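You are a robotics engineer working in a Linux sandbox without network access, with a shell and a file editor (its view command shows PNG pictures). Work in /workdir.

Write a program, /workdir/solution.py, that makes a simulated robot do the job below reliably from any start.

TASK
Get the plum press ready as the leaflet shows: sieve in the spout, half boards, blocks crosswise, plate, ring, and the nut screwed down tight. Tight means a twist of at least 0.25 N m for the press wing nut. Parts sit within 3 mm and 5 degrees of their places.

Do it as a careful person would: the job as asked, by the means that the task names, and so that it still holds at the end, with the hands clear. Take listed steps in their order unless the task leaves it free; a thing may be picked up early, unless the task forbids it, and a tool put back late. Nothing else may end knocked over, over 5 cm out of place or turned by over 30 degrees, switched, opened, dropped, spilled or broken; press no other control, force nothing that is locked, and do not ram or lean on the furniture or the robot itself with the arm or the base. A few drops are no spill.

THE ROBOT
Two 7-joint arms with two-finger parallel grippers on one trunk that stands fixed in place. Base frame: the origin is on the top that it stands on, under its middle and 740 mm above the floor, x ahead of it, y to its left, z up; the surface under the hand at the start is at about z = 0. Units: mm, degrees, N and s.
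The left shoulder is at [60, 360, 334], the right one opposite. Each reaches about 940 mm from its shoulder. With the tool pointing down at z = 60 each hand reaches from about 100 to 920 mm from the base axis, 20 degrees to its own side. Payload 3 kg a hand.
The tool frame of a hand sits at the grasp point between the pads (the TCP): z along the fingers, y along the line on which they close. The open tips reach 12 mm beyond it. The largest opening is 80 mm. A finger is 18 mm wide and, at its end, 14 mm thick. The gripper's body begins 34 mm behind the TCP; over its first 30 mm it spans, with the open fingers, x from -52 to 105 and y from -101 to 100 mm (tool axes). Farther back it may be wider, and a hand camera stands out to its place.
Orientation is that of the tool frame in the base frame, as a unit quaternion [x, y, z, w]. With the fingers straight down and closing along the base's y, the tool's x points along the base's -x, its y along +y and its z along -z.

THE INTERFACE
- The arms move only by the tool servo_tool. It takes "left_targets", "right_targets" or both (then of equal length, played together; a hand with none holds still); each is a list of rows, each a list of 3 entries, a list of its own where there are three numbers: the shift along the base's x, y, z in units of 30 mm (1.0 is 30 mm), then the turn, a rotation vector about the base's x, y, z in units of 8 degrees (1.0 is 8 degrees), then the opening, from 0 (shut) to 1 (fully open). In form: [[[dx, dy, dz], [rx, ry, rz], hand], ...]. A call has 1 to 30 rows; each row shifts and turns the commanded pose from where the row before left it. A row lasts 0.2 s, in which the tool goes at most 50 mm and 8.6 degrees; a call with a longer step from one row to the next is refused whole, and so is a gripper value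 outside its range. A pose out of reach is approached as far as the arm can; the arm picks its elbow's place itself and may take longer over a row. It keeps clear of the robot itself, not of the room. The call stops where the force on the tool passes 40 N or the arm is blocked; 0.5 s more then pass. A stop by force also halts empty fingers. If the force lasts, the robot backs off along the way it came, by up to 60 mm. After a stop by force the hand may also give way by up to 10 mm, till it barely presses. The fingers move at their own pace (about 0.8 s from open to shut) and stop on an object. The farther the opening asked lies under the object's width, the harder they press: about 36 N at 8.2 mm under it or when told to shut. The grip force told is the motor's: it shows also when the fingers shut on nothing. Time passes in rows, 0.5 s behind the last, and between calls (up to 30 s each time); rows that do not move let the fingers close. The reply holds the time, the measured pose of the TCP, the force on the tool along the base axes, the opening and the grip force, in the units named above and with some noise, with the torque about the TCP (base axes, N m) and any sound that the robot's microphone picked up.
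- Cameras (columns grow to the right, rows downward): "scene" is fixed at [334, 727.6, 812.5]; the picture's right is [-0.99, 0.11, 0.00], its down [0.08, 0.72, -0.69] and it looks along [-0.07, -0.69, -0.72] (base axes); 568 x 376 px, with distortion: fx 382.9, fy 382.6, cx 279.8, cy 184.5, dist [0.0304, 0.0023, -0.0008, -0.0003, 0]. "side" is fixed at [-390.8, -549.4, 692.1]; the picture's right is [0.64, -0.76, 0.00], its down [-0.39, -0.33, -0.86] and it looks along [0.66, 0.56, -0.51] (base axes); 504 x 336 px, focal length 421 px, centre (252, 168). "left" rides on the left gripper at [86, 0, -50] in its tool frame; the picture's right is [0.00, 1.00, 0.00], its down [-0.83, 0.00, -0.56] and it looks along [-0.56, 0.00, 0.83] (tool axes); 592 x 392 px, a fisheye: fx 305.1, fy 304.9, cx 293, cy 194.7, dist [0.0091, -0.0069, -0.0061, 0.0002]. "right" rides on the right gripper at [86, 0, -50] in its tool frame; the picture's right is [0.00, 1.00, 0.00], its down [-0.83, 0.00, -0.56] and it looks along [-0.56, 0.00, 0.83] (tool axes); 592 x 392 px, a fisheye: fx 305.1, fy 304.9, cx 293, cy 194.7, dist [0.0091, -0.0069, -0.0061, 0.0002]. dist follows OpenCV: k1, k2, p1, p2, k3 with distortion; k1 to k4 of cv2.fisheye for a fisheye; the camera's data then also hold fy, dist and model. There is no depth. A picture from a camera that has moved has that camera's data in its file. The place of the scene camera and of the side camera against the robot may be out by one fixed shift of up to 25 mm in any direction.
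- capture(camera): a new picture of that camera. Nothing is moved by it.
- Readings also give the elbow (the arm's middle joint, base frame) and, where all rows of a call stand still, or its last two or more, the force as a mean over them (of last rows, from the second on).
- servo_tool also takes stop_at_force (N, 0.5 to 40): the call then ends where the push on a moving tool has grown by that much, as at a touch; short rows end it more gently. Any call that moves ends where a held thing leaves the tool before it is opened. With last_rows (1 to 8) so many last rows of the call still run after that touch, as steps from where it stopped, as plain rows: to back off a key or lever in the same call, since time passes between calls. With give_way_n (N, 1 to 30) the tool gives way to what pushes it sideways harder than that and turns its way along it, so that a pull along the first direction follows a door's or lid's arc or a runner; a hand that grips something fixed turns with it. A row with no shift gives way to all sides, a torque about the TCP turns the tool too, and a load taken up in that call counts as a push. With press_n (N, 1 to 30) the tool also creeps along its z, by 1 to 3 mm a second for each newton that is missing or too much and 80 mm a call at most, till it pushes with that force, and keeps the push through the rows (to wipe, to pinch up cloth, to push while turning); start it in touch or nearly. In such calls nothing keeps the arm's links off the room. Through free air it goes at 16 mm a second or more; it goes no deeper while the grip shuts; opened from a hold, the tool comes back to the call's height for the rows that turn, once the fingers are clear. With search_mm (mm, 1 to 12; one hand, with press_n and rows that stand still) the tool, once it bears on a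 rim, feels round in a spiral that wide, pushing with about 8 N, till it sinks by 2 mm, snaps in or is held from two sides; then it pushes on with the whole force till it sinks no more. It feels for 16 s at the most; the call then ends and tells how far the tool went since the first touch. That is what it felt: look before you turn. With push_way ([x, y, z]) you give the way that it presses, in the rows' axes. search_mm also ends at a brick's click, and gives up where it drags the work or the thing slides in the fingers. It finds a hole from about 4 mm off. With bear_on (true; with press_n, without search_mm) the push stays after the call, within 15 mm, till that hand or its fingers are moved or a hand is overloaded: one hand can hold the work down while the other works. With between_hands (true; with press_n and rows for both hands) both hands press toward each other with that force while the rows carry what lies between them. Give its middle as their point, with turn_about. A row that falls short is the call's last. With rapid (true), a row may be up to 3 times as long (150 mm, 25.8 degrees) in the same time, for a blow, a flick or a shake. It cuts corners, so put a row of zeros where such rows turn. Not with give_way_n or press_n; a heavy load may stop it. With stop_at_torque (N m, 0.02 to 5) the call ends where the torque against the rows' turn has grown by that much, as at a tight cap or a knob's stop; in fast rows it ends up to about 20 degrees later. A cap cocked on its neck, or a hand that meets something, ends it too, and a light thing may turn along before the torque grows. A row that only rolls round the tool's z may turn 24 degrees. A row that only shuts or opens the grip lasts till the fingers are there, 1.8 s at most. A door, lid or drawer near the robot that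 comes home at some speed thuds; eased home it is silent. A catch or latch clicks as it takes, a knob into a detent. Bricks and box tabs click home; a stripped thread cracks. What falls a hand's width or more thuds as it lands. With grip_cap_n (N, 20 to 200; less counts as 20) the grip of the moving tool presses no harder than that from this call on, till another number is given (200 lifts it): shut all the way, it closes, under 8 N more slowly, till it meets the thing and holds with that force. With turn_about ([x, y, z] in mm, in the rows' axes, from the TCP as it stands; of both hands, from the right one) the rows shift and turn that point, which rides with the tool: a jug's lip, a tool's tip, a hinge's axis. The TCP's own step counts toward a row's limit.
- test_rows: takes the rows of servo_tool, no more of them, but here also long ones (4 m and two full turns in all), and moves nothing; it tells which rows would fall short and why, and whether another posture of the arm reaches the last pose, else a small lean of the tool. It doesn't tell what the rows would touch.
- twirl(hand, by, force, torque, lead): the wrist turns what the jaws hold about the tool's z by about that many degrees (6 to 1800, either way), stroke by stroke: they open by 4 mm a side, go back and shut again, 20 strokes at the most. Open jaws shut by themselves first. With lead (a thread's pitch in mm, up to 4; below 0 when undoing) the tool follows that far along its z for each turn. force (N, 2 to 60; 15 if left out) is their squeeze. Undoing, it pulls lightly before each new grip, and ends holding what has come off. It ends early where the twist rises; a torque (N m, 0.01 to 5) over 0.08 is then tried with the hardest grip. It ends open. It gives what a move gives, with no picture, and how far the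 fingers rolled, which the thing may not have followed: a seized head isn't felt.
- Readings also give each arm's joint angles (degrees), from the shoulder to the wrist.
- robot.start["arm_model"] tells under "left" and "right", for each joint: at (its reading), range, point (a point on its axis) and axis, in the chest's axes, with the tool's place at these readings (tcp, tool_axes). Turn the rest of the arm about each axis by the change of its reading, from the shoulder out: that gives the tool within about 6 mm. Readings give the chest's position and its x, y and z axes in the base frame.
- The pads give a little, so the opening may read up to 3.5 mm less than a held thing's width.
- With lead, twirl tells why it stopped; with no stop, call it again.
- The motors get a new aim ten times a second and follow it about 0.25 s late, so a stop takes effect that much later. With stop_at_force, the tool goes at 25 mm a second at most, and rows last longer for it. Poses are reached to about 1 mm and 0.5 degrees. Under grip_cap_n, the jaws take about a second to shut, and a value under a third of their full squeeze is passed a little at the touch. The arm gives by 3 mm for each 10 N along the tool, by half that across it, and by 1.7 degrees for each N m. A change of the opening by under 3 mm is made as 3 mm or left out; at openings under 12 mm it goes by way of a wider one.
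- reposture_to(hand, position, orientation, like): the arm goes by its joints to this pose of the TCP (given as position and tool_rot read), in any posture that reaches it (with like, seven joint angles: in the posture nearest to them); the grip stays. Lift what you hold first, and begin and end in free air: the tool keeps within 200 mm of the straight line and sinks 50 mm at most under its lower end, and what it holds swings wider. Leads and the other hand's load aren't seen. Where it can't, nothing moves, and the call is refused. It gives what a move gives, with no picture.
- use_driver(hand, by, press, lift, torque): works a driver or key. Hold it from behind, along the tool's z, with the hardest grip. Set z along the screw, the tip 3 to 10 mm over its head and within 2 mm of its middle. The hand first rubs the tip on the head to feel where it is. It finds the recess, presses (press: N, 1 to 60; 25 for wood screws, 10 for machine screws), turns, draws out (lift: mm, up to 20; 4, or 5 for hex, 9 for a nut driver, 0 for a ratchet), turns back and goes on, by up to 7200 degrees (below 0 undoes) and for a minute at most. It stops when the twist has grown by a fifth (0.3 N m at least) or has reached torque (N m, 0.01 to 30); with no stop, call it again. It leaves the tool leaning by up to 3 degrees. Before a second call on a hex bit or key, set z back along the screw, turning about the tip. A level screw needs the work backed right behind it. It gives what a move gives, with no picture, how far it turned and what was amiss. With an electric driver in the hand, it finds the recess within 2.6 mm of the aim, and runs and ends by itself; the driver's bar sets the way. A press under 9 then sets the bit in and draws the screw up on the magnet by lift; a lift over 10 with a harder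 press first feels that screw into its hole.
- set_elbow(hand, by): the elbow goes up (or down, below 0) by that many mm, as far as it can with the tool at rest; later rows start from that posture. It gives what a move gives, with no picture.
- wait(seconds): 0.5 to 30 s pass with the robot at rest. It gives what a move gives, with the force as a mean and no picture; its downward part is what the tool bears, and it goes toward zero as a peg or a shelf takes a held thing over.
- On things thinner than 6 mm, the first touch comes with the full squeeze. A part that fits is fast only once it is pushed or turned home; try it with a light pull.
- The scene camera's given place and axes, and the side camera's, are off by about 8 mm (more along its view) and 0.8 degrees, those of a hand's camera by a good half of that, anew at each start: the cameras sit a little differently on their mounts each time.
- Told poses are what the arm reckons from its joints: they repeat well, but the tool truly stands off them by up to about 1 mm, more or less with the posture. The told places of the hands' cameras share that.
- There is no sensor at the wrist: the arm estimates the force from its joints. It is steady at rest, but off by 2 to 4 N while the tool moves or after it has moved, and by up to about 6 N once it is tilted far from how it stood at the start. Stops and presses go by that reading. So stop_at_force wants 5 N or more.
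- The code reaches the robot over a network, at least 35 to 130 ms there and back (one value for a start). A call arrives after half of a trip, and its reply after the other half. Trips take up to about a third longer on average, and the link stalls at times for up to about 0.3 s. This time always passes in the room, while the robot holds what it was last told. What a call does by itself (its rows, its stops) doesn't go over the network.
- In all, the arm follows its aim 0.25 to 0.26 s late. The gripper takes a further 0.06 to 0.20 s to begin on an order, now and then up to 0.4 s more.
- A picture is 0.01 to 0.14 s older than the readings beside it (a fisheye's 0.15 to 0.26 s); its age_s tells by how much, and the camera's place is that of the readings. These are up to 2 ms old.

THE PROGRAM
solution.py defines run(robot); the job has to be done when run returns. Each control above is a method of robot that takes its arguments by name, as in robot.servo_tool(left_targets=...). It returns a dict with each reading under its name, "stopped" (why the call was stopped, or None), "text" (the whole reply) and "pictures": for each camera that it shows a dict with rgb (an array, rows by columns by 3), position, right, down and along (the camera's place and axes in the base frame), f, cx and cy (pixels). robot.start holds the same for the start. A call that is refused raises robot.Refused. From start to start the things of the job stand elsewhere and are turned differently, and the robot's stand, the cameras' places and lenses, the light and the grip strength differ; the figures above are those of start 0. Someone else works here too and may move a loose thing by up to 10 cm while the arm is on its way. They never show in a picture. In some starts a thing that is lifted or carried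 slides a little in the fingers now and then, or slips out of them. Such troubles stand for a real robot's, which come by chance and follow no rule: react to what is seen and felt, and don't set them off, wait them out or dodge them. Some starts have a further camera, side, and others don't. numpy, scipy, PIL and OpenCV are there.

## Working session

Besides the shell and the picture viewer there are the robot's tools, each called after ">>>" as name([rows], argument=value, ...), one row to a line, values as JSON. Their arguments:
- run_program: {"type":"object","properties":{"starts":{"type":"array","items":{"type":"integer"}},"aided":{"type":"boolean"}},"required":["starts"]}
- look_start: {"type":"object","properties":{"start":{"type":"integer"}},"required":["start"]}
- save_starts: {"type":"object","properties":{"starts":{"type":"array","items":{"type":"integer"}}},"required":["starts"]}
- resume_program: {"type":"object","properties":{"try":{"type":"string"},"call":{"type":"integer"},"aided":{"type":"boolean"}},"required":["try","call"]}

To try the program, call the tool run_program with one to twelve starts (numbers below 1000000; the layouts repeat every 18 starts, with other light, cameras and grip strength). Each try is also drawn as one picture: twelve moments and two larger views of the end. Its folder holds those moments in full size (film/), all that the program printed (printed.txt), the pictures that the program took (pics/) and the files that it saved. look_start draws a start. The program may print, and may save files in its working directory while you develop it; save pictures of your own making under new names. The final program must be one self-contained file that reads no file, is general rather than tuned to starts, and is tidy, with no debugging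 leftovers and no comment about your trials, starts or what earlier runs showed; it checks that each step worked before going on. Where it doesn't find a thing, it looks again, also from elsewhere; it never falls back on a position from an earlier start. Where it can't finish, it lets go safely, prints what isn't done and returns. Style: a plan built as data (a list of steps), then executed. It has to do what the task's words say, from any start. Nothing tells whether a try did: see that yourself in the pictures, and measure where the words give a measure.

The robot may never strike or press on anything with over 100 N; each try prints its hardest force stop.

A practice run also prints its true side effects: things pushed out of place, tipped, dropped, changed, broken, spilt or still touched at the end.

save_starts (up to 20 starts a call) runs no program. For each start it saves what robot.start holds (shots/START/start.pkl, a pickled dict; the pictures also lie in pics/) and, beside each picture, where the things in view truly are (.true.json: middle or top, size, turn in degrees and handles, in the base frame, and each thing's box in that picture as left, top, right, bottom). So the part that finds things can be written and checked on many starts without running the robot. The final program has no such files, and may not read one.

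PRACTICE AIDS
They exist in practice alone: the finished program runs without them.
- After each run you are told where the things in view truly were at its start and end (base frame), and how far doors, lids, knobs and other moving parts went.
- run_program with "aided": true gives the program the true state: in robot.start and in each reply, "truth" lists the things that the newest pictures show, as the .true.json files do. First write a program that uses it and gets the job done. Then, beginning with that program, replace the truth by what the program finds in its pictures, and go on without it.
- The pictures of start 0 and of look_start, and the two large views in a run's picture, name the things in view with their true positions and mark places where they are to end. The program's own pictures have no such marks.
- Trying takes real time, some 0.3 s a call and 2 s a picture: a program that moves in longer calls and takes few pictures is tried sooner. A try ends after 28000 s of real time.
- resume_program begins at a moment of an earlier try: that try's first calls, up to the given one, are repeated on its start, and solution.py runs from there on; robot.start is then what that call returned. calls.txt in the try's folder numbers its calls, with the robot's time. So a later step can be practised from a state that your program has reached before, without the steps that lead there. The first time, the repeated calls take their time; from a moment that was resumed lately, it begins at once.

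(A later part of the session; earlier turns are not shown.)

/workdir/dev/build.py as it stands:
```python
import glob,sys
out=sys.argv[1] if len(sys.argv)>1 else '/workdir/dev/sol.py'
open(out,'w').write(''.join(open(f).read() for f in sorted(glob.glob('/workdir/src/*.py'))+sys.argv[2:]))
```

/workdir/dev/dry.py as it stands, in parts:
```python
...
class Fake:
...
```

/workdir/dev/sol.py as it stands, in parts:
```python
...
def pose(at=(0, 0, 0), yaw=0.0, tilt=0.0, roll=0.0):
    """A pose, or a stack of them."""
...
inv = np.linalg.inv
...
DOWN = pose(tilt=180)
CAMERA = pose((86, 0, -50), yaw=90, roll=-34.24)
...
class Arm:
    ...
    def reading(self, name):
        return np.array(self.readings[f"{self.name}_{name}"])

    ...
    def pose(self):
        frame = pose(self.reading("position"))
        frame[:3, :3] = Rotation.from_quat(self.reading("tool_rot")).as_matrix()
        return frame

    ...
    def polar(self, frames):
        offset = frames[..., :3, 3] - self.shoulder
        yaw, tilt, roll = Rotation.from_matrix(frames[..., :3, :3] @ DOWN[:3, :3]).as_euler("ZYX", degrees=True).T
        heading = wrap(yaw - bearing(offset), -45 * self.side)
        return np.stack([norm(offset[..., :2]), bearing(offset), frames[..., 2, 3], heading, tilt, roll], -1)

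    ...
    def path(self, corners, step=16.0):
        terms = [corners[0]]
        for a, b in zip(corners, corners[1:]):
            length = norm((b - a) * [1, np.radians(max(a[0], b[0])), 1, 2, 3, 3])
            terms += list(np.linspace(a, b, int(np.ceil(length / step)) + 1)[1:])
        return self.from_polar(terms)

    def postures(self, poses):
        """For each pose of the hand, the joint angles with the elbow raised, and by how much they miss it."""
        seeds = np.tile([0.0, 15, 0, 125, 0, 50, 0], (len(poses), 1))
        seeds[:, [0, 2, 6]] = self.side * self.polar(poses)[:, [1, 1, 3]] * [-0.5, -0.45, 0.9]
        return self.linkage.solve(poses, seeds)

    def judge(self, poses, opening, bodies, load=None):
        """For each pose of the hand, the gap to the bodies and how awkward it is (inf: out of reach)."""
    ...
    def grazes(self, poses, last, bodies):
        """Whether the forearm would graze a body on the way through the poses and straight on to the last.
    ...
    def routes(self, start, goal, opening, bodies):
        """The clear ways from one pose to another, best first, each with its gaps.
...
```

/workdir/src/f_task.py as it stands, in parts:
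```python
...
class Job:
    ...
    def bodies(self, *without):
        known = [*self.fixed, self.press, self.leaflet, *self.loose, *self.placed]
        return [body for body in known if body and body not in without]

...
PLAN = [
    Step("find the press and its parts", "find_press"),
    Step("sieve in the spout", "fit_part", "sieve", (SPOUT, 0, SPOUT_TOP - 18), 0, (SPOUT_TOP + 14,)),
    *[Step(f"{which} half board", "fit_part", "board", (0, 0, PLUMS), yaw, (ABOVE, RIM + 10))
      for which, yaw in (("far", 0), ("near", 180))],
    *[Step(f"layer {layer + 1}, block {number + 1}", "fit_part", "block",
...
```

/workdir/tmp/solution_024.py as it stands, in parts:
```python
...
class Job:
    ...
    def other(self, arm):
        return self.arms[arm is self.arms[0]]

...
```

```bash
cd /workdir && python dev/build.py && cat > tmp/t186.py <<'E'
import sys,pickle; sys.path.insert(0,'/workdir/dev')
from dry import *
r=Fake(186); J=Job(r,PLAN); r.arms={a.name:a for a in J.arms}
for a in J.arms: print(a.name,a.pose[:3,3],a.polar(a.pose),a.reading('joint angles'),a.shoulder)
arm=J.arms[0]
camera = pose((330,280,0), 0, 34) @ DOWN @ pose(-CAMERA[:3, 3]) @ CAMERA @ pose((0, 0, -480)); goal=camera@inv(CAMERA)
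B=J.bodies()+arm.other.bodies
print('goal',goal[:3,3],arm.polar(goal),arm.judge(np.array([arm.pose,goal]),80,B))
ways=arm.routes(arm.pose,goal,80,B); print(len(ways))
P=arm.path([arm.polar(arm.pose),arm.polar(goal)]); g,s=arm.judge(P,80,B); print(g,s,arm.postures(P)[1])
for p,g in ways[:4]: print(arm.grazes(p,goal,B))
E
OMP_NUM_THREADS=1 python tmp/t186.py
python - <<'E'
from PIL import Image, ImageDraw
import glob
fs=sorted(glob.glob('/workdir/runs/045_start183/pics/*.png'),key=lambda f:int(f.split('/')[-1].split('_')[0]))
print(len(fs))
sel=fs[23:43]
W,H=444,294
im=Image.new('RGB',(W*4,H*5))
for i,f in enumerate(sel):
    p=Image.open(f).convert('RGB').resize((W,H)); ImageDraw.Draw(p).text((5,5),f.split('/')[-1],fill=(255,255,0)); im.paste(p,((i%4)*W,(i//4)*H))
im.save('/workdir/tmp/m183.png')
E
```

```text
left [353.7 376.8 474.6] [294.    3.3 474.6  -3.3  -0.1   0. ] [  4.3 -48.3  -4.9 139.1  -3.7  89.    1.1] [ 60.2 360.  333.8]
right [478.7  78.8 471.1] [606.5  46.3 471.1 -46.3   0.    0. ] [42.8  8.5  3.9 87.3 -0.6 84.2 46.7] [  60.  -360.   333.8]
goal [371.3 280.  390.5] [321.3 -14.4 390.5  14.4  34.   -0. ] (array([60. , -7.2]), array([0.2, 0.3]))
0
[60.  60.  60.  60.  60.  60.  54.  43.4 35.  21.6  6.7 -7.2] [0.2 0.2 0.2 0.3 0.3 0.3 0.3 0.3 0.3 0.3 0.3 0.3] [0. 0. 0. 0. 0. 0. 0. 0. 0. 0. 0. 0.]
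1540
```

View /workdir/tmp/m183.png

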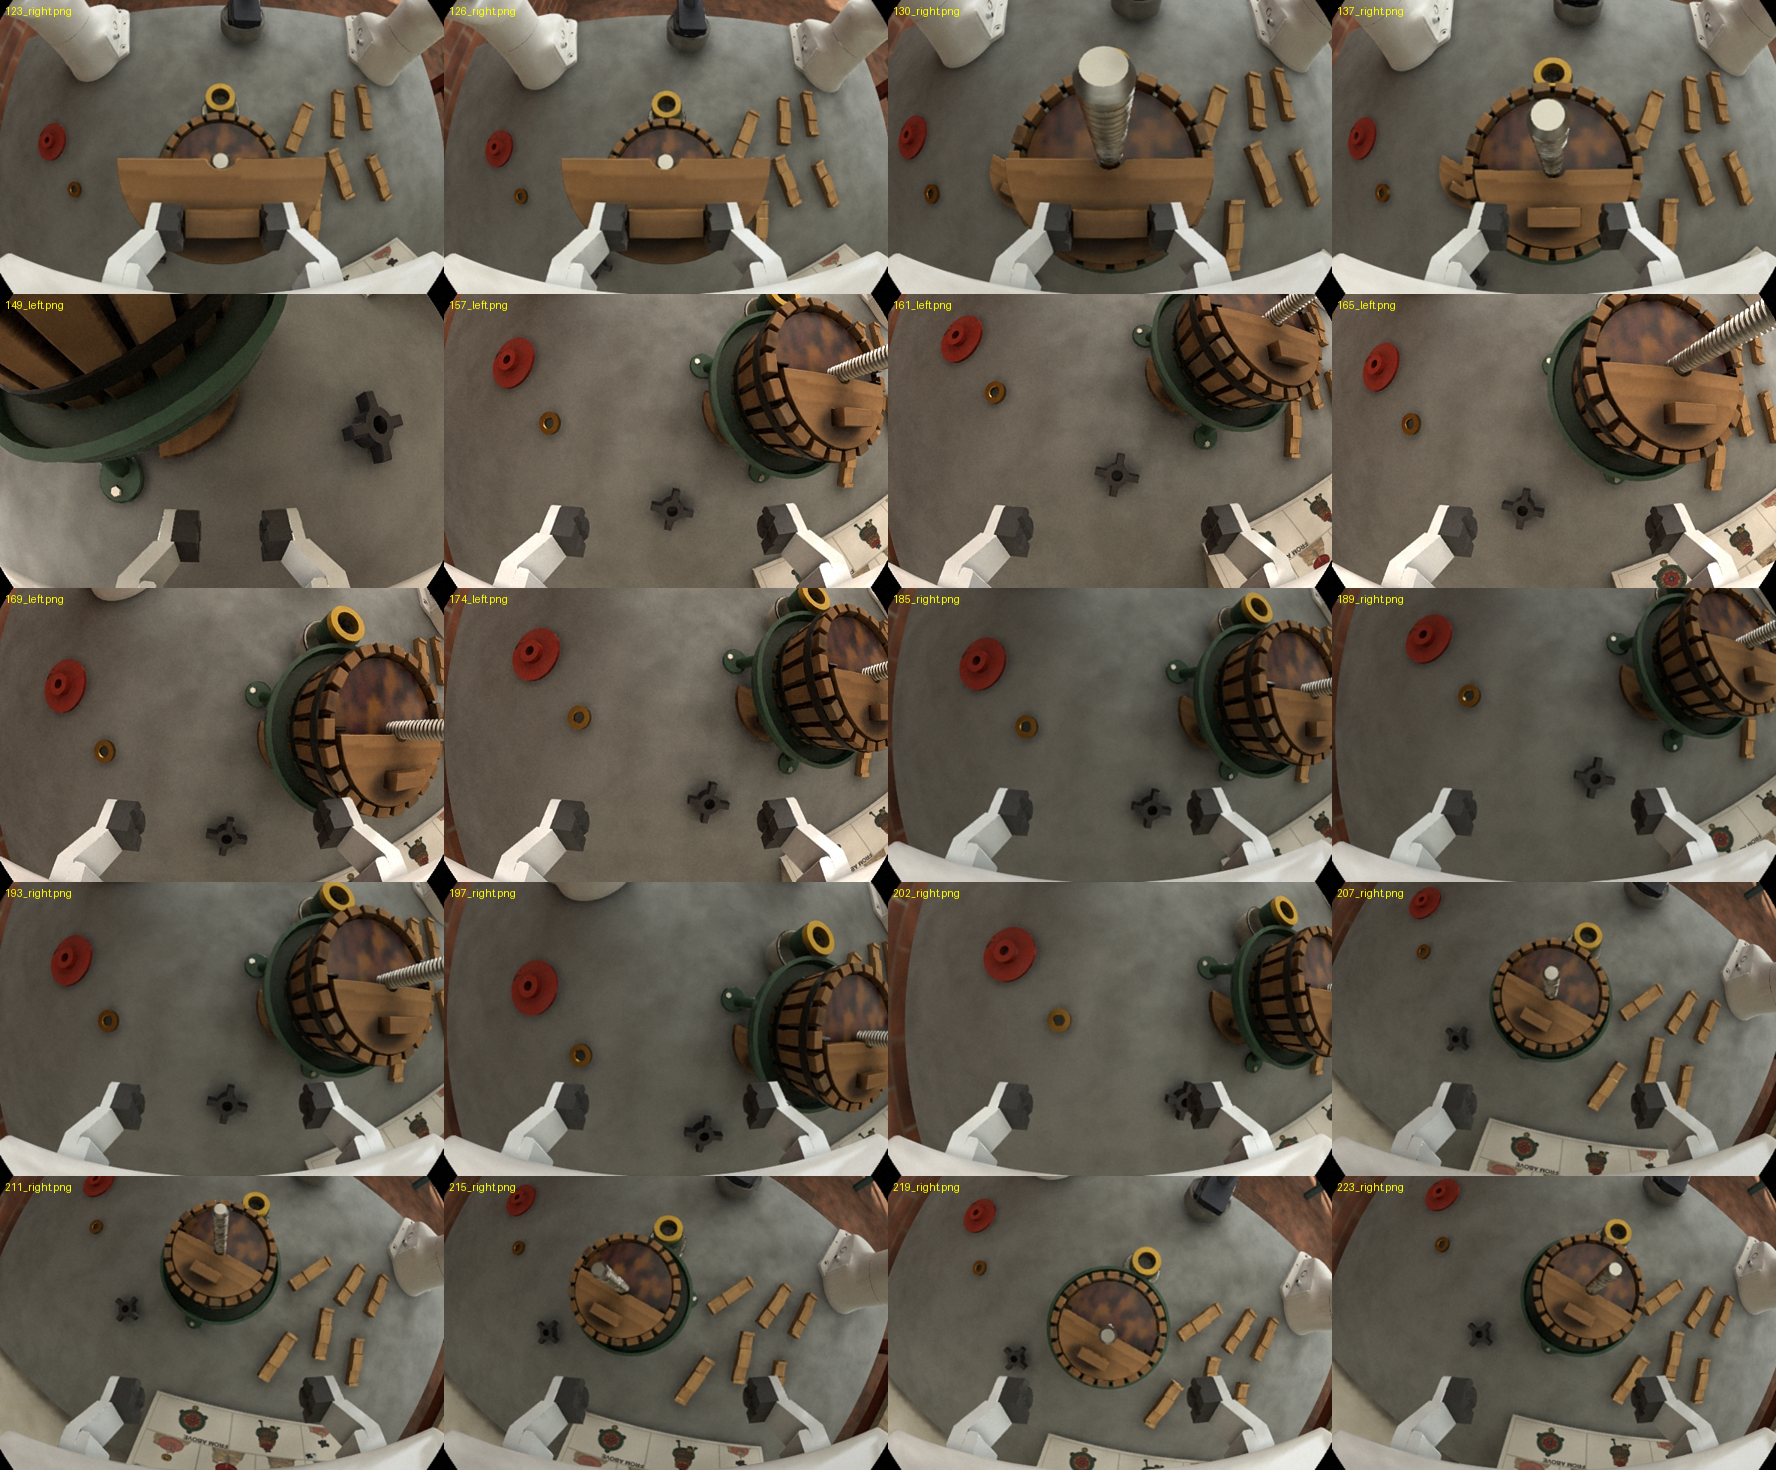

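```bash
cd /workdir; wc -l src/*; cat src/f_task.py
```

```text
  258 src/a_geometry.py
  145 src/b_shapes.py
  367 src/c_vision.py
  354 src/d_motion.py
  163 src/e_holds.py
  619 src/f_task.py
 1906 total
# ---------------------------------------------------------------- the job

ABOVE = SPINDLE_TOP + 14
TWIST, PITCH = 0.5, 1.75  # N m to which the nut is tightened; mm it sinks in a turn
DOUBTFUL, OFF = 0.5, 0.8  # shares of the allowed error at which a part is looked at again, and placed anew
BEARING_DOWN = {"press_n": 10, "push_way": [0, 0, -1]}  # how a fingertip bears on a part that it draws along
ATTEMPTS = 24


@dataclass(frozen=True)
class Step:
    """One step of the leaflet.  `at` and `yaw` are the part's place in the frame of the press;
    on the way there, the hand halts and aims with the part's foot at each of the `halts`."""
    title: str
    action: str
    kind: str = ""
    at: tuple = (0, 0, 0)
    yaw: float = 0.0
    halts: tuple = ()

    @property
    def place(self):
        return pose(self.at, self.yaw)


class Job:
    def __init__(self, robot, plan):
        self.robot, self.plan = robot, plan
        self.done = {}  # the steps that are done, each with the part that it has put in place
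        self.loose, self.doubts = [], []
        readings = dict(robot.start)
        self.arms = [Arm(robot, name, readings, self.doubts) for name in ("left", "right")]
        self.arms[0].other, self.arms[1].other = self.arms[::-1]
        self.fixed = [Body(MAST, pose())] + [Body(ARM_FOOT, pose(arm.shoulder * [1, 1, 0])) for arm in self.arms]
        self.press = self.leaflet = None
        self.dice = np.random.default_rng(0)
        self.misses = 0  # the grasps that have failed in a row
        self.threaded = False  # whether the nut has been turned on the spindle

    @property
    def todo(self):
        return [step for step in self.plan if step not in self.done]

    @property
    def placed(self):
        return [part for part in self.done.values() if part]

    @property
    def holders(self):
        return [arm for arm in self.arms if arm.load]

    def bodies(self, *without):
        known = [*self.fixed, self.press, self.leaflet, *self.loose, *self.placed]
        return [body for body in known if body and body not in without]

    def hiders(self, *without):
        return self.bodies(*without) + [arm.held for arm in self.holders]

    def spare(self, kind):
        return [part for part in self.loose if part.kind is kind]

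    def missing(self):
        known = self.loose + self.placed + [arm.load for arm in self.holders]
        return [kind for kind in KINDS.values() if sum(part.kind is kind for part in known) < kind.count]

    def goal_of(self, kind):
        return self.press.pose @ next(step.place for step in self.todo if step.kind == kind.name)

    def on_press(self, point):
        return point[2] > 60 and norm((point - self.press.pose[:3, 3])[:2]) < 150

    def undo(self, part):
        """Counts a part as loose again, and with it all that was stacked on it."""
        if part in self.placed:
            for step, other in list(self.done.items()):
                if other is part or other and other.pose[2, 3] - 8 > part.pose[2, 3] > SPOUT_TOP:
                    self.loose.append(self.done.pop(step))

    def forget(self, part):
        self.undo(part)
        self.loose.remove(part)

    def lose(self, part, why):
        self.forget(part)
        self.doubts.append(part.middle)
        return Setback(f"the {part.kind.name} {why}")

    # ---- moving

    def park(self, arm):
        """Takes the arm out of the other's way, and tells whether that could be done."""
        y = self.press.pose[1, 3] + 540 * arm.side if self.press else arm.shoulder[1]
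        for z, x in product((400, 460), (440, 520, 360)):
            if not arm.aside:
                with suppress(NoWay):
                    arm.travel(pose((x, y, z), tilt=20) @ DOWN, self.bodies() + arm.other.bodies)
                    arm.aside = True
        return arm.aside

    def move(self, arm, goal, opening=None, then=None):
        """Moves one arm while the other keeps out of the way.  If it hems the other in, it makes room first."""
        if not self.park(arm.other) and self.park(arm):
            self.park(arm.other)
        arm.travel(goal, self.bodies() + arm.other.bodies, opening, then)

    def reach(self, arm, tool, opening=None, height=HOVER):
        """Brings the hand over a pose, if there is a way to it."""
        with suppress(NoWay):
            self.move(arm, above(tool, height), opening, tool)
            return True
        return False

    def look_at(self, arm, point, distance, yaw=0.0, tilt=34.0):
        camera = pose(point, yaw, tilt) @ DOWN @ pose(-CAMERA[:3, 3]) @ CAMERA @ pose((0, 0, -distance))
        self.move(arm, camera @ inv(CAMERA))
        return arm.look()

    # ---- finding things

    def find_press(self, step):
        """Finds the press and the leaflet, and learns on the press how each camera sits on its hand."""
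        views = []
        for x, y in ((330, 280), (450, 200), (300, 450)):
            for arm in self.arms:
                arm.other.aside = True
                views.append(self.look_at(arm, (x, y * arm.side, 0), 480))
            self.press = find_press(views, self.fixed)
            if self.press:
                break
        else:
            raise Setback("the press is not to be seen")
        self.arms[0].aside = False
        for arm in self.arms[::-1]:
            middle = put(self.press.pose, RIM * UP)
            ahead = bearing(middle - arm.shoulder)
            close = [self.look_at(arm, middle, distance, ahead + arm.side * heading, tilt) for heading, tilt, distance
                     in ((70, 34, 260), (70, 10, 330), (-70, 34, 260), (-70, 5, 270))]
            settle(close, self.press, [10, 10, 0, 0, 0, 3], 24, calibrate=True)
            guesses = [self.press.pose @ pose(yaw=yaw) for yaw in range(-12, 13, 2)]
            best_of(close, self.press, guesses, [2, 2, 0, 0, 0, 1], 0, about=self.press.pose)
            close.append(self.look_at(arm, (middle[0] + 10, middle[1] + 240 * arm.side, 0), 440))
            if settle(close, self.press, [10, 10, 0, 0, 0, 3], 6, calibrate=True) < 0.55:
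                raise Setback("what was found is not the press")
            views += close
        self.fixed.append(Body(WALLS, pose(self.press.pose[:3, 3])))
        self.leaflet = find_leaflet(views, self.bodies(self.leaflet))
        for view in (views[-6], views[-1]):
            self.take_stock(view)
        if self.missing():
            self.doubts.append(self.press.pose[:3, 3])

    def take_stock(self, view):
        """Adds the missing parts that stand upright on the table in this picture."""
        fits = {part: fit for kind in self.missing() for part, fit in find_parts(view, kind, self.hiders()).items()}
        for part in sorted(fits, key=fits.get, reverse=True):
            apart = (all(other.distance(part.points).min() > -3 for other in self.bodies())
                     and all(norm(other.middle - part.middle) > 20 for other in self.loose))
            if fits[part] > 0.7 and apart and part.kind in self.missing():
                self.loose.append(part)

    def find_strays(self, views, cloud):
        while self.missing():
            found = [find_stray(views, cloud, kind, self.bodies(), self.dice) for kind in self.missing()]
            part, score = max(found, key=lambda stray: stray[1])
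            if score < 15:
                break
            self.loose.append(part)

    def verify(self, views):
        """Checks the known parts that these pictures show well.  Tells whether one of them is gone."""
        gone = False
        for part in sorted(self.loose + self.placed, key=lambda part: -part.middle[2]):
            others = self.bodies(part)
            if np.mean([exposure(view, part, others) * view.overlooks(part.middle) for view in views]) > 0.5:
                seen, level = part.at(part.pose), part.flat or part in self.placed
                if settle(views, seen, part.doubt(3, 3, not level), 4, others) < 0.7 * part.kind.sharp:
                    self.forget(part)
                    gone = True
                    continue
                steps = [step for step in self.done if self.done[step] is part]
                if any(self.misplacement(seen, step, views) > OFF for step in steps):
                    self.undo(part)
                part.pose = seen.pose
        return gone

    def view_cross(self, spot):
        """Five pictures straight down on a spot, a little apart from each other."""
        cross = [(0, 0), (50, 0), (0, 50), (-50, 0), (0, -50)]
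        options = []
        for arm, z, yaw in product(self.arms, (320, 380, 440), range(0, 360, 30)):
            tools = np.array([pose((*spot[:2], z), yaw) @ pose((x + 35, y, 0), tilt=34) @ DOWN @ pose(-CAMERA[:3, 3])
                              for x, y in cross])
            gap, strain = arm.judge(tools, FULL_OPENING, self.bodies())
            if gap.min() > 35 and np.isfinite(strain).all():
                options.append((strain.max() + z / 60 + arm.aside + self.dice.random(), arm, tools))
        for _, arm, tools in sorted(options, key=lambda option: option[0])[:6]:
            with suppress(NoWay):
                return [self.move(arm, tool, FULL_OPENING) or arm.look() for tool in tools]
        return []

    def inspect(self, spot):
        """Finds out anew how things lie round a spot."""
        if views := self.view_cross(spot):
            cloud = edge_cloud(views)
            self.find_strays(views, cloud)
            if self.verify(views):
                self.find_strays(views, cloud)
            self.take_stock(views[0])

    def hunt(self, kind):
        """Inspects the spots in doubt, then the table farther and farther from them till no part is missing.
        For want of a part of this kind it goes over the table twice."""
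        middle = last = self.press.pose[:3, 3]
        for arm in self.arms:
            if arm.pose[2, 3] < ABOVE + 30:
                arm.slide(shifted(arm.pose, z=40))
        while self.doubts:
            last = self.doubts[-1]
            distance = norm((last - middle)[:2])
            if distance > 90:
                self.inspect(last)
            if distance < 90 + 1.2 * min(last[2], 130):
                self.inspect(middle)
            self.doubts.pop()
        spots = [middle + (x, y, 0) for x, y in product((-190, 0, 190, 370), range(-570, 400, 190))]
        for again, spot in product((0, 1), sorted(spots, key=lambda spot: norm((spot - last)[:2]))):
            if not self.missing() or again and self.spare(kind):
                return
            self.inspect(spot + again * self.dice.uniform(-70, 70, 3))
        if not self.spare(kind):
            raise Hopeless(f"no {kind.name} is to be found")

    def press_in(self, views):
        """The press as it stands in these pictures, which cancels the arm's own errors."""
        press = Body(PRESS, self.press.pose)
        guesses = [shifted(press.pose, *shift) for shift in sorted(product((0, 2.5, -2.5), repeat=2), key=norm)]
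        fit = best_of(views, press, guesses, [2, 2, 1, 0, 0, 0.5], 6, self.hiders(self.press), enough=0.75)
        return press.pose if fit > 0.68 else self.press.pose

    def misplacement(self, part, step, views):
        return error_of(part, self.press_in(views) @ step.place)

    def see_load(self, arm):
        """Finds how the part lies between the fingers, and gives the picture."""
        load = arm.load
        for _ in range(2):
            view, part, sharp = arm.look(), arm.held, load.kind.sharp
            hiders = [body for body in self.bodies() if body.hides(part.points, view.eye).any()]
            if screened(view, part, hiders):
                return view
            guesses = [arm.pose @ twist(slip) @ load.pose for slip in SLIPS]
            fit = best_of([view], part, guesses, [6, 1, 6, 2, 10, 2], 18, hiders, arm.pose, enough=sharp, inertia=0.08)
            if fit > 0.88 * sharp:
                load.pose = inv(arm.pose) @ part.pose
                return view
            if gaps_on_way(arm.held, 40 * UP, self.bodies())[1:].min() > 0:
                arm.slide(shifted(arm.pose, z=40))
        self.put_down(arm)
        raise Setback(f"the {load.kind.name} was not to be seen in the hand")

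    # ---- taking a part

    def grasps(self, parts, bodies, planned=True, room=ROOM_TO_TAKE):
        """Grasps on these parts, best first; those that can also put the part in its place lead.
        For grasps other than the planned ones, the parts have to lie alike."""
        kind, grasps = parts[0].kind, []
        goal, spins = self.goal_of(kind), len(turns(kind))
        holds, widths, hold_costs = planned_holds(kind) if planned else pinches(parts[0], self.dice)
        others = {part: [body for body in bodies if body is not part] for part in parts}
        parts = [part for part in parts if gaps_on_way(part, HOVER * UP, others[part])[1:].min() > -1.5]
        for arm in self.arms:
            costs = hold_costs + 0.5 * arm.aside + 3 * self.misses * self.dice.random(len(holds))
            if planned:
                placing = cost_of(arm, goal @ holds, widths + ROOM_TO_LEAVE, self.bodies(*self.loose), (0, 30, 70), 0.8)
                costs += np.minimum(placing.reshape(-1, spins).min(1).repeat(spins), DETOUR)
            for part in parts:
                total = costs + 2 * (arm.side * (part.middle[1] - goal[1, 3]) < 0) + cost_of(
                    arm, part.pose @ holds, widths + room, others[part], (0, HOVER / 2, HOVER), room / 2 - 3)
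                best = cheapest(total, 5 if planned else 12)
                grasps += [Grasp(arm, part, holds[i], widths[i], total[i]) for i in best]
        return sorted(grasps, key=lambda grasp: grasp.cost)

    def approach(self, parts, room):
        """Brings a hand over one of the parts, and gives the grasp that it is ready for."""
        def options():
            yield from self.grasps(parts, self.bodies(), True, room)[:30]
            for part in parts:
                yield from filter(leads_on, self.grasps([part], self.bodies(), False, room))

        for grasp in options():
            if self.reach(grasp.arm, grasp.tool(), grasp.width + room):
                return grasp
        return None

    def confirm(self, arm, part):
        """Looks whether the part under the hand lies as it was thought to."""
        view, hiders, expected, kind = arm.look(), self.hiders(part), part.points, part.kind
        if screened(view, part, hiders):
            return
        guesses = [part.rolled(angle) for angle in kind.rolls]
        fit = best_of([view], part, guesses, part.doubt(6, 6, not part.flat), 15, hiders, enough=kind.sharp)
        shift = norm(part.points - expected).max()
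        if fit < (0.7 if shift < 3 else 0.88) * kind.sharp:
            raise self.lose(part, "is not where it was")
        if shift > 4.5:
< truncated lines 314-333 >
...            yield arm, touches[best[costs.argmin()]], ends[end]

    def draw_out(self, parts):
        for part in (part for part in parts if part.middle[2] < 30):
            for arm, touch, shift in islice(self.drags(part), 8):
                if self.reach(arm, touch, FULL_OPENING):
                    self.confirm(arm, part)
                    arm.slide(above(touch, 8))
                    if arm.feel_to(above(touch, -16), 2) < 2.5:
                        arm.slide(above(touch, HOVER))
                        raise self.lose(part, "was not felt under the fingertip")
                    arm.play(arm.rows([arm.pose] * 6), **BEARING_DOWN)
                    start = arm.pose
                    arm.slide(shifted(start, *shift), 2.5, stop_at_force=15, **BEARING_DOWN)
                    part.pose = shifted(part.pose, *between(start, arm.pose)[0][:2])
                    arm.slide(above(arm.pose, HOVER))
                    raise Setback(f"the {part.kind.name} had to be drawn into the open")

    def neighbours(self, parts):
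        """The loose parts that crowd one of these, nearest first."""
        points = np.vstack([part.points for part in parts])
        gaps = {other: other.distance(points).min() for other in self.loose if other not in parts}
        return sorted((other for other in gaps if gaps[other] < FAR), key=gaps.get)

    def take(self, parts):
        """Takes one of the parts, or else a part that is in their way."""
        grasp = self.approach(parts, ROOM_TO_TAKE) or self.draw_out(parts) or self.approach(parts, ROOM_TO_LEAVE + 1)
        for other in self.neighbours(parts):
            grasp = grasp or self.approach([other], ROOM_TO_TAKE)
        if not grasp:
            raise self.lose(parts[0], "can't be got at")
        arm, part, opening = grasp.arm, grasp.part, grasp.arm.asked
        self.confirm(arm, part)
        arm.slide(grasp.tool(30))
        if arm.feel_to(grasp.tool(), 5) > 3 or not arm.catch(part, grasp.hold, grasp.width):
            self.misses += 1
            arm.set_jaws(opening)
            arm.slide(grasp.tool(HOVER))
            raise self.lose(part, "was not caught")
        self.misses = 0
        self.loose.remove(part)
        if self.on_press(part.middle):
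            self.doubts.append(self.press.pose[:3, 3])
            arm.slide(shifted(arm.pose, z=max(HOVER, ABOVE - part.points[:, 2].min())), 6)
        else:
            arm.slide(shifted(arm.pose, z=HOVER))
        self.see_load(arm)

    # ---- getting a better hold

    def let_go(self, arm, room=ROOM_TO_LEAVE + 1):
        part, arm.load = arm.held, None
        self.loose.append(part)
        arm.set_jaws(arm.width + room)
        arm.slide(shifted(arm.pose, z=HOVER), 8)
        return part

    def free_spots(self, arm):
        """A few roomy spots on the table at a handy distance from the arm."""
        x, y = np.meshgrid(np.arange(-170, 171, 20), np.arange(-420, 421, 20))
        spots = np.c_[x.ravel(), y.ravel(), np.zeros(x.size)] + self.press.pose[:3, 3]
        room = clearance(np.c_[spots + 15 * UP, np.full(x.size, 60)][:, None], self.bodies())
        costs = 100 / np.maximum(room, 0.1) + np.abs(norm((spots - arm.shoulder)[:, :2]) - 380) / 100
        chosen = []
        for i in np.argsort(costs):
            if room[i] > 2 and len(chosen) < 5 and all(norm(spots[i] - spot) > 70 for spot in chosen):
                chosen.append(spots[i])
        return chosen

    def set_aside(self, arm):
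        """Stands the part on the table where it can be taken in a way that suits its place, if that can be done."""
        load = arm.load
        if not sets_down(load, inv(load.pose)[None], arm.width)[0]:
            return False
        parts = [load.at(pose(spot, yaw)) for spot in self.free_spots(arm) for yaw in range(0, 360, 30)]
        costs = dict(zip(parts, cost_of(arm, [part.pose @ inv(load.pose) for part in parts],
                                        arm.width + ROOM_TO_LEAVE, self.bodies(), (0, HOVER), 5)))
        parts = [part for part in parts if np.isfinite(costs[part])]
        grasps = self.grasps(parts, self.bodies()) if parts else []
        for place in dict.fromkeys(g.part for g in sorted(grasps, key=lambda g: g.cost + costs[g.part])):
            if self.reach(arm, place.pose @ inv(load.pose)):
                break
        else:
            return False
        self.see_load(arm)
        tool = place.pose @ inv(load.pose)
        arm.slide(shifted(tool, z=15))
        if arm.feel_to(shifted(tool, z=-1), 3) > 8:
            arm.slide(shifted(tool, z=HOVER))
            raise Setback(f"the {load.kind.name} met something above the table")
        self.let_go(arm)
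        return True

    def put_down(self, arm):
        """Lowers the part onto a free spot however it is held, to be found anew there."""
        tools = [pose(spot + 14 * UP, yaw) @ DOWN for spot in self.free_spots(arm) for yaw in range(0, 360, 45)]
        for i in cheapest(cost_of(arm, tools, FULL_OPENING, self.bodies(), (0, 50, 100), 10), 12):
            if self.reach(arm, tools[i], height=100):
                arm.feel_to(tools[i], 3)
                part = self.let_go(arm, 2 * ROOM_TO_TAKE)
                self.forget(part)
                self.doubts.append(part.middle)
                return

    def meetings(self, giver, taker, count=8000):
        """Ways for the hands to meet, best first: the giver's pose, and the taker's hold with its width."""
        holds, widths, costs = takeovers(giver.load, giver.width)
        if not len(holds):
            return []
        x, y, z, *turn = self.dice.uniform([230, -380, 110, 0, -50, -110], [560, 380, 440, 360, 70, 110], (count, 6)).T
        gives, chosen = pose(np.c_[x, y, z], *turn) @ DOWN, self.dice.choice(len(holds), count)
        takes = gives @ giver.load.pose @ holds[chosen]
        total = costs[chosen] + z / 100 + 4 * ramp(norm(np.c_[x, y] - self.press.pose[:2, 3]), 220, 140)
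        total[np.abs(takes[:, 2, 0]) > 0.95] = np.inf
        for arm, tools in ((giver, gives), (taker, takes)):
            total[arm.side * tools[:, 1, 2] > 0.3] = np.inf
        for arm, tools in ((giver, gives), (taker, takes)):
            live = np.isfinite(total)
            total[live] += cost_of(arm, tools[live], FULL_OPENING, self.bodies(), (0, STAND_OFF), 30, behind)
        return [(gives[i], holds[chosen[i]], widths[chosen[i]]) for i in cheapest(total, 8)]

    def hand_over(self, giver):
        """Passes the part into one of its planned holds in the other hand, if that can be done."""
        taker, load = giver.other, giver.load
        for give, hold, width in self.meetings(giver, taker):
            with suppress(NoWay):
                self.move(giver, give, then=behind(give, STAND_OFF))
                expected = load.points
                self.see_load(giver)
                if norm(load.points - expected).max() > 3:
                    raise Setback(f"the {load.kind.name} has slid in the fingers")
                tool = giver.held.pose @ hold
                taker.travel(behind(tool, STAND_OFF), self.bodies() + giver.bodies, width + ROOM_TO_TAKE, tool)
                break
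        else:
            return False
        caught = taker.feel_to(tool, 4) < 3 and taker.catch(load, hold, width)
        empty = giver if caught else taker
        empty.load = None
        empty.set_jaws(empty.width + ROOM_TO_LEAVE + 1)
        empty.slide(behind(empty.pose, STAND_OFF), 6)
        self.see_load(empty.other)
        return True

    # ---- putting it in its place

    def deliver(self, arm, step):
        """Brings the held part to its place, if that can be done in this hold."""
        load, press = arm.load, self.press.pose
        places = [step.place @ spin for spin in turns(load.kind)]

        def aim(height):
            return press @ shifted(place, z=height - step.at[2]) @ inv(load.pose)

        costs = cost_of(arm, press @ places @ inv(load.pose), arm.width + ROOM_TO_LEAVE, self.bodies(), (0, 30, 70), 0)
        for place in [places[i] for i in cheapest(costs, 5)]:
            with suppress(NoWay):
                self.move(arm, aim(step.halts[0]), then=aim(step.at[2]))
                break
        else:
            return False
        for height in step.halts:
            for attempt in range(4):
                if (attempt or height != step.halts[0]) and arm.feel_to(aim(height), 5) > 4:
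                    arm.slide(shifted(arm.pose, z=20))
                    raise Setback(f"the {step.kind} met something on its way")
                press = self.press_in([self.see_load(arm)])
                if np.isinf(cost_of(arm, aim(step.at[2]), arm.width + ROOM_TO_LEAVE, self.bodies(), (0, 30), -1)):
                    raise Setback(f"the {step.kind} has slid in the fingers")
                shift, turn = between(arm.pose, aim(height))
                if norm(shift[:2]) < 0.8 and norm(turn) < 1.5:
                    break
        arm.slide(aim(step.halts[-1] - 2), 3)
        if arm.feel_to(aim(step.at[2] - 1), 2.5) > 3.5:
            arm.slide(aim(step.halts[-1]), 5)
            raise Setback(f"the {step.kind} did not go in")
        return True

    def fit_part(self, step):
        """Puts a part in its place.  What has fallen onto the press is taken off first."""
        kind = KINDS[step.kind]
        if not self.holders:
            if self.doubts or not self.spare(kind):
                self.hunt(kind)
            if self.todo[0] is not step:
                raise Setback("an earlier step has to be done again")
            clutter = [part for part in self.loose if self.on_press(part.middle)]
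            self.take([max(clutter, key=lambda part: part.middle[2])] if clutter else self.spare(kind))
        arm = self.holders[0]
        arm.tries += 1
        if arm.tries == 4:
            self.doubts.append(self.press.pose[:3, 3])
        if self.doubts or arm.load.kind is not kind or not self.deliver(arm, step):
            if arm.tries > 5 or not (self.set_aside(arm) or self.hand_over(arm)):
                self.put_down(arm)
            raise Setback("the part had to change its hold")
        part = self.let_go(arm)
        view = arm.look()
        if settle([view], part, part.doubt(3, 2.5), 10, self.hiders(part)) < 0.7 * kind.sharp:
            raise self.lose(part, "is not to be seen in its place")
        error = self.misplacement(part, step, [view])
        if error > OFF:
            raise Setback(f"the {kind.name} lies off its place")
        if error > DOUBTFUL:
            self.doubts.append(self.press.pose[:3, 3])
        return self.loose.pop()

    def see_nut(self, arm, nut):
        """Finds how far the nut is down the spindle and how its wings stand.  Gives the press's pose."""
        view = arm.look()
        guesses = [shifted(nut.pose, z=z) @ pose(yaw=yaw)
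                   for z in (0, -4, 4, -8, 8, -12) for yaw in (0, 15, -15, 30, -30, 45)]
        if best_of([view], nut, guesses, [2, 2, 4, 2, 2, 10], 10, self.hiders(nut), enough=nut.kind.sharp) < 0.45:
            why = "is not to be seen on the spindle"
            raise Setback(f"the nut {why}") if self.threaded else self.lose(nut, why)
        return self.press_in([view])

    def tighten(self, step):
        """Turns the nut by two wing tips, half a turn at a time, till it takes the full twist."""
        nut = self.placed[-1]
        hold, width, _ = (column[0] for column in planned_holds(nut.kind))
        opening = width + ROOM_TO_TAKE

        def upright(press, yaw):
            return pose((*press[:2, 3], nut.pose[2, 3]), bearing(nut.pose[:, 0]) + yaw) @ hold

        def strain(arm, yaw):
            stroke = np.array([upright(self.press.pose, yaw - turned) for turned in range(0, 220, 18)])
            unbroken = np.all(np.diff(arm.polar(stroke)[:, 3]) < 0)
            return cost_of(arm, stroke, opening, self.bodies(nut), (0,), 2).max() if unbroken else np.inf

        arm, yaw = min(product(self.arms, range(0, 360, 90)), key=lambda way: strain(*way) + way[0].aside)
        self.move(arm, shifted(upright(self.press.pose, yaw), z=HOVER), opening)
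        start = upright(self.see_nut(arm, nut), yaw)
        for _ in range(int(2 * (nut.pose[2, 3] - step.at[2]) / PITCH) + 4):
            if arm.feel_to(start, 5) > 3:
                arm.slide(shifted(arm.pose, z=HOVER))
                raise Setback("the fingers met something beside the nut")
            arm.set_jaws(0)
            caught = abs(arm.width - width) < 3
            self.threaded |= caught
            ended = not caught or arm.screw(180, 7.5, stop_at_torque=TWIST)
            arm.set_jaws(opening)
            if ended:
                break
            arm.screw(-180, 22.5)
            start = shifted(start, z=-PITCH / 2)
        felt = caught and arm.note(self.robot.twirl(hand=arm.name, by=20, force=60, torque=TWIST, lead=PITCH))
        nut.pose, arm.asked = arm.pose @ inv(hold), arm.width
        arm.set_jaws(opening)
        arm.slide(shifted(arm.pose, z=HOVER))
        press = self.see_nut(arm, nut)
        if "torque asked" not in (felt or "") or (inv(press) @ nut.pose)[2, 3] > step.at[2] + 3:
            raise Setback("the nut is not yet down and tight")

    def clear(self, step):
        for arm in self.holders:
            self.put_down(arm)
        if not all([self.park(arm) for arm in self.arms]):
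            raise Setback("a hand is not yet clear")


PLAN = [
    Step("find the press and its parts", "find_press"),
    Step("sieve in the spout", "fit_part", "sieve", (SPOUT, 0, SPOUT_TOP - 18), 0, (SPOUT_TOP + 14,)),
    *[Step(f"{which} half board", "fit_part", "board", (0, 0, PLUMS), yaw, (ABOVE, RIM + 10))
      for which, yaw in (("far", 0), ("near", 180))],
    *[Step(f"layer {layer + 1}, block {number + 1}", "fit_part", "block",
           (0, side, z) if yaw == 0 else (side, 0, z), yaw, (ABOVE, z + 22))
      for layer, (z, yaw) in enumerate(((178, 0), (195, 90), (212, 0)))
      for number, side in enumerate((-32, 32) if yaw == 0 else (32, -32))],
    Step("plate", "fit_part", "plate", (0, 0, 234), 0, (ABOVE,)),
    Step("ring", "fit_part", "ring", (0, 0, 255), 0, (ABOVE,)),
    Step("nut on the spindle", "fit_part", "nut", (0, 0, 274.3), 0, (ABOVE,)),
    Step("nut screwed down tight", "tighten", "nut", (0, 0, 264)),
    Step("hands clear", "clear"),
]


def run(robot):
    job, setbacks = Job(robot, PLAN), Counter()
    troubles = (Setback, robot.Refused, ValueError)
    while job.todo:
        step = job.todo[0]
        try:
            job.done[step] = getattr(job, step.action)(step)
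        except troubles as setback:
            print(f"{step.title}: {setback}")
            setbacks[step] += 1
            if setbacks[step] == ATTEMPTS or isinstance(setback, Hopeless):
                with suppress(*troubles):
                    job.clear(step)
                print("Not done:", "; ".join(step.title for step in job.todo))
                return
    print("The press is ready.")
```

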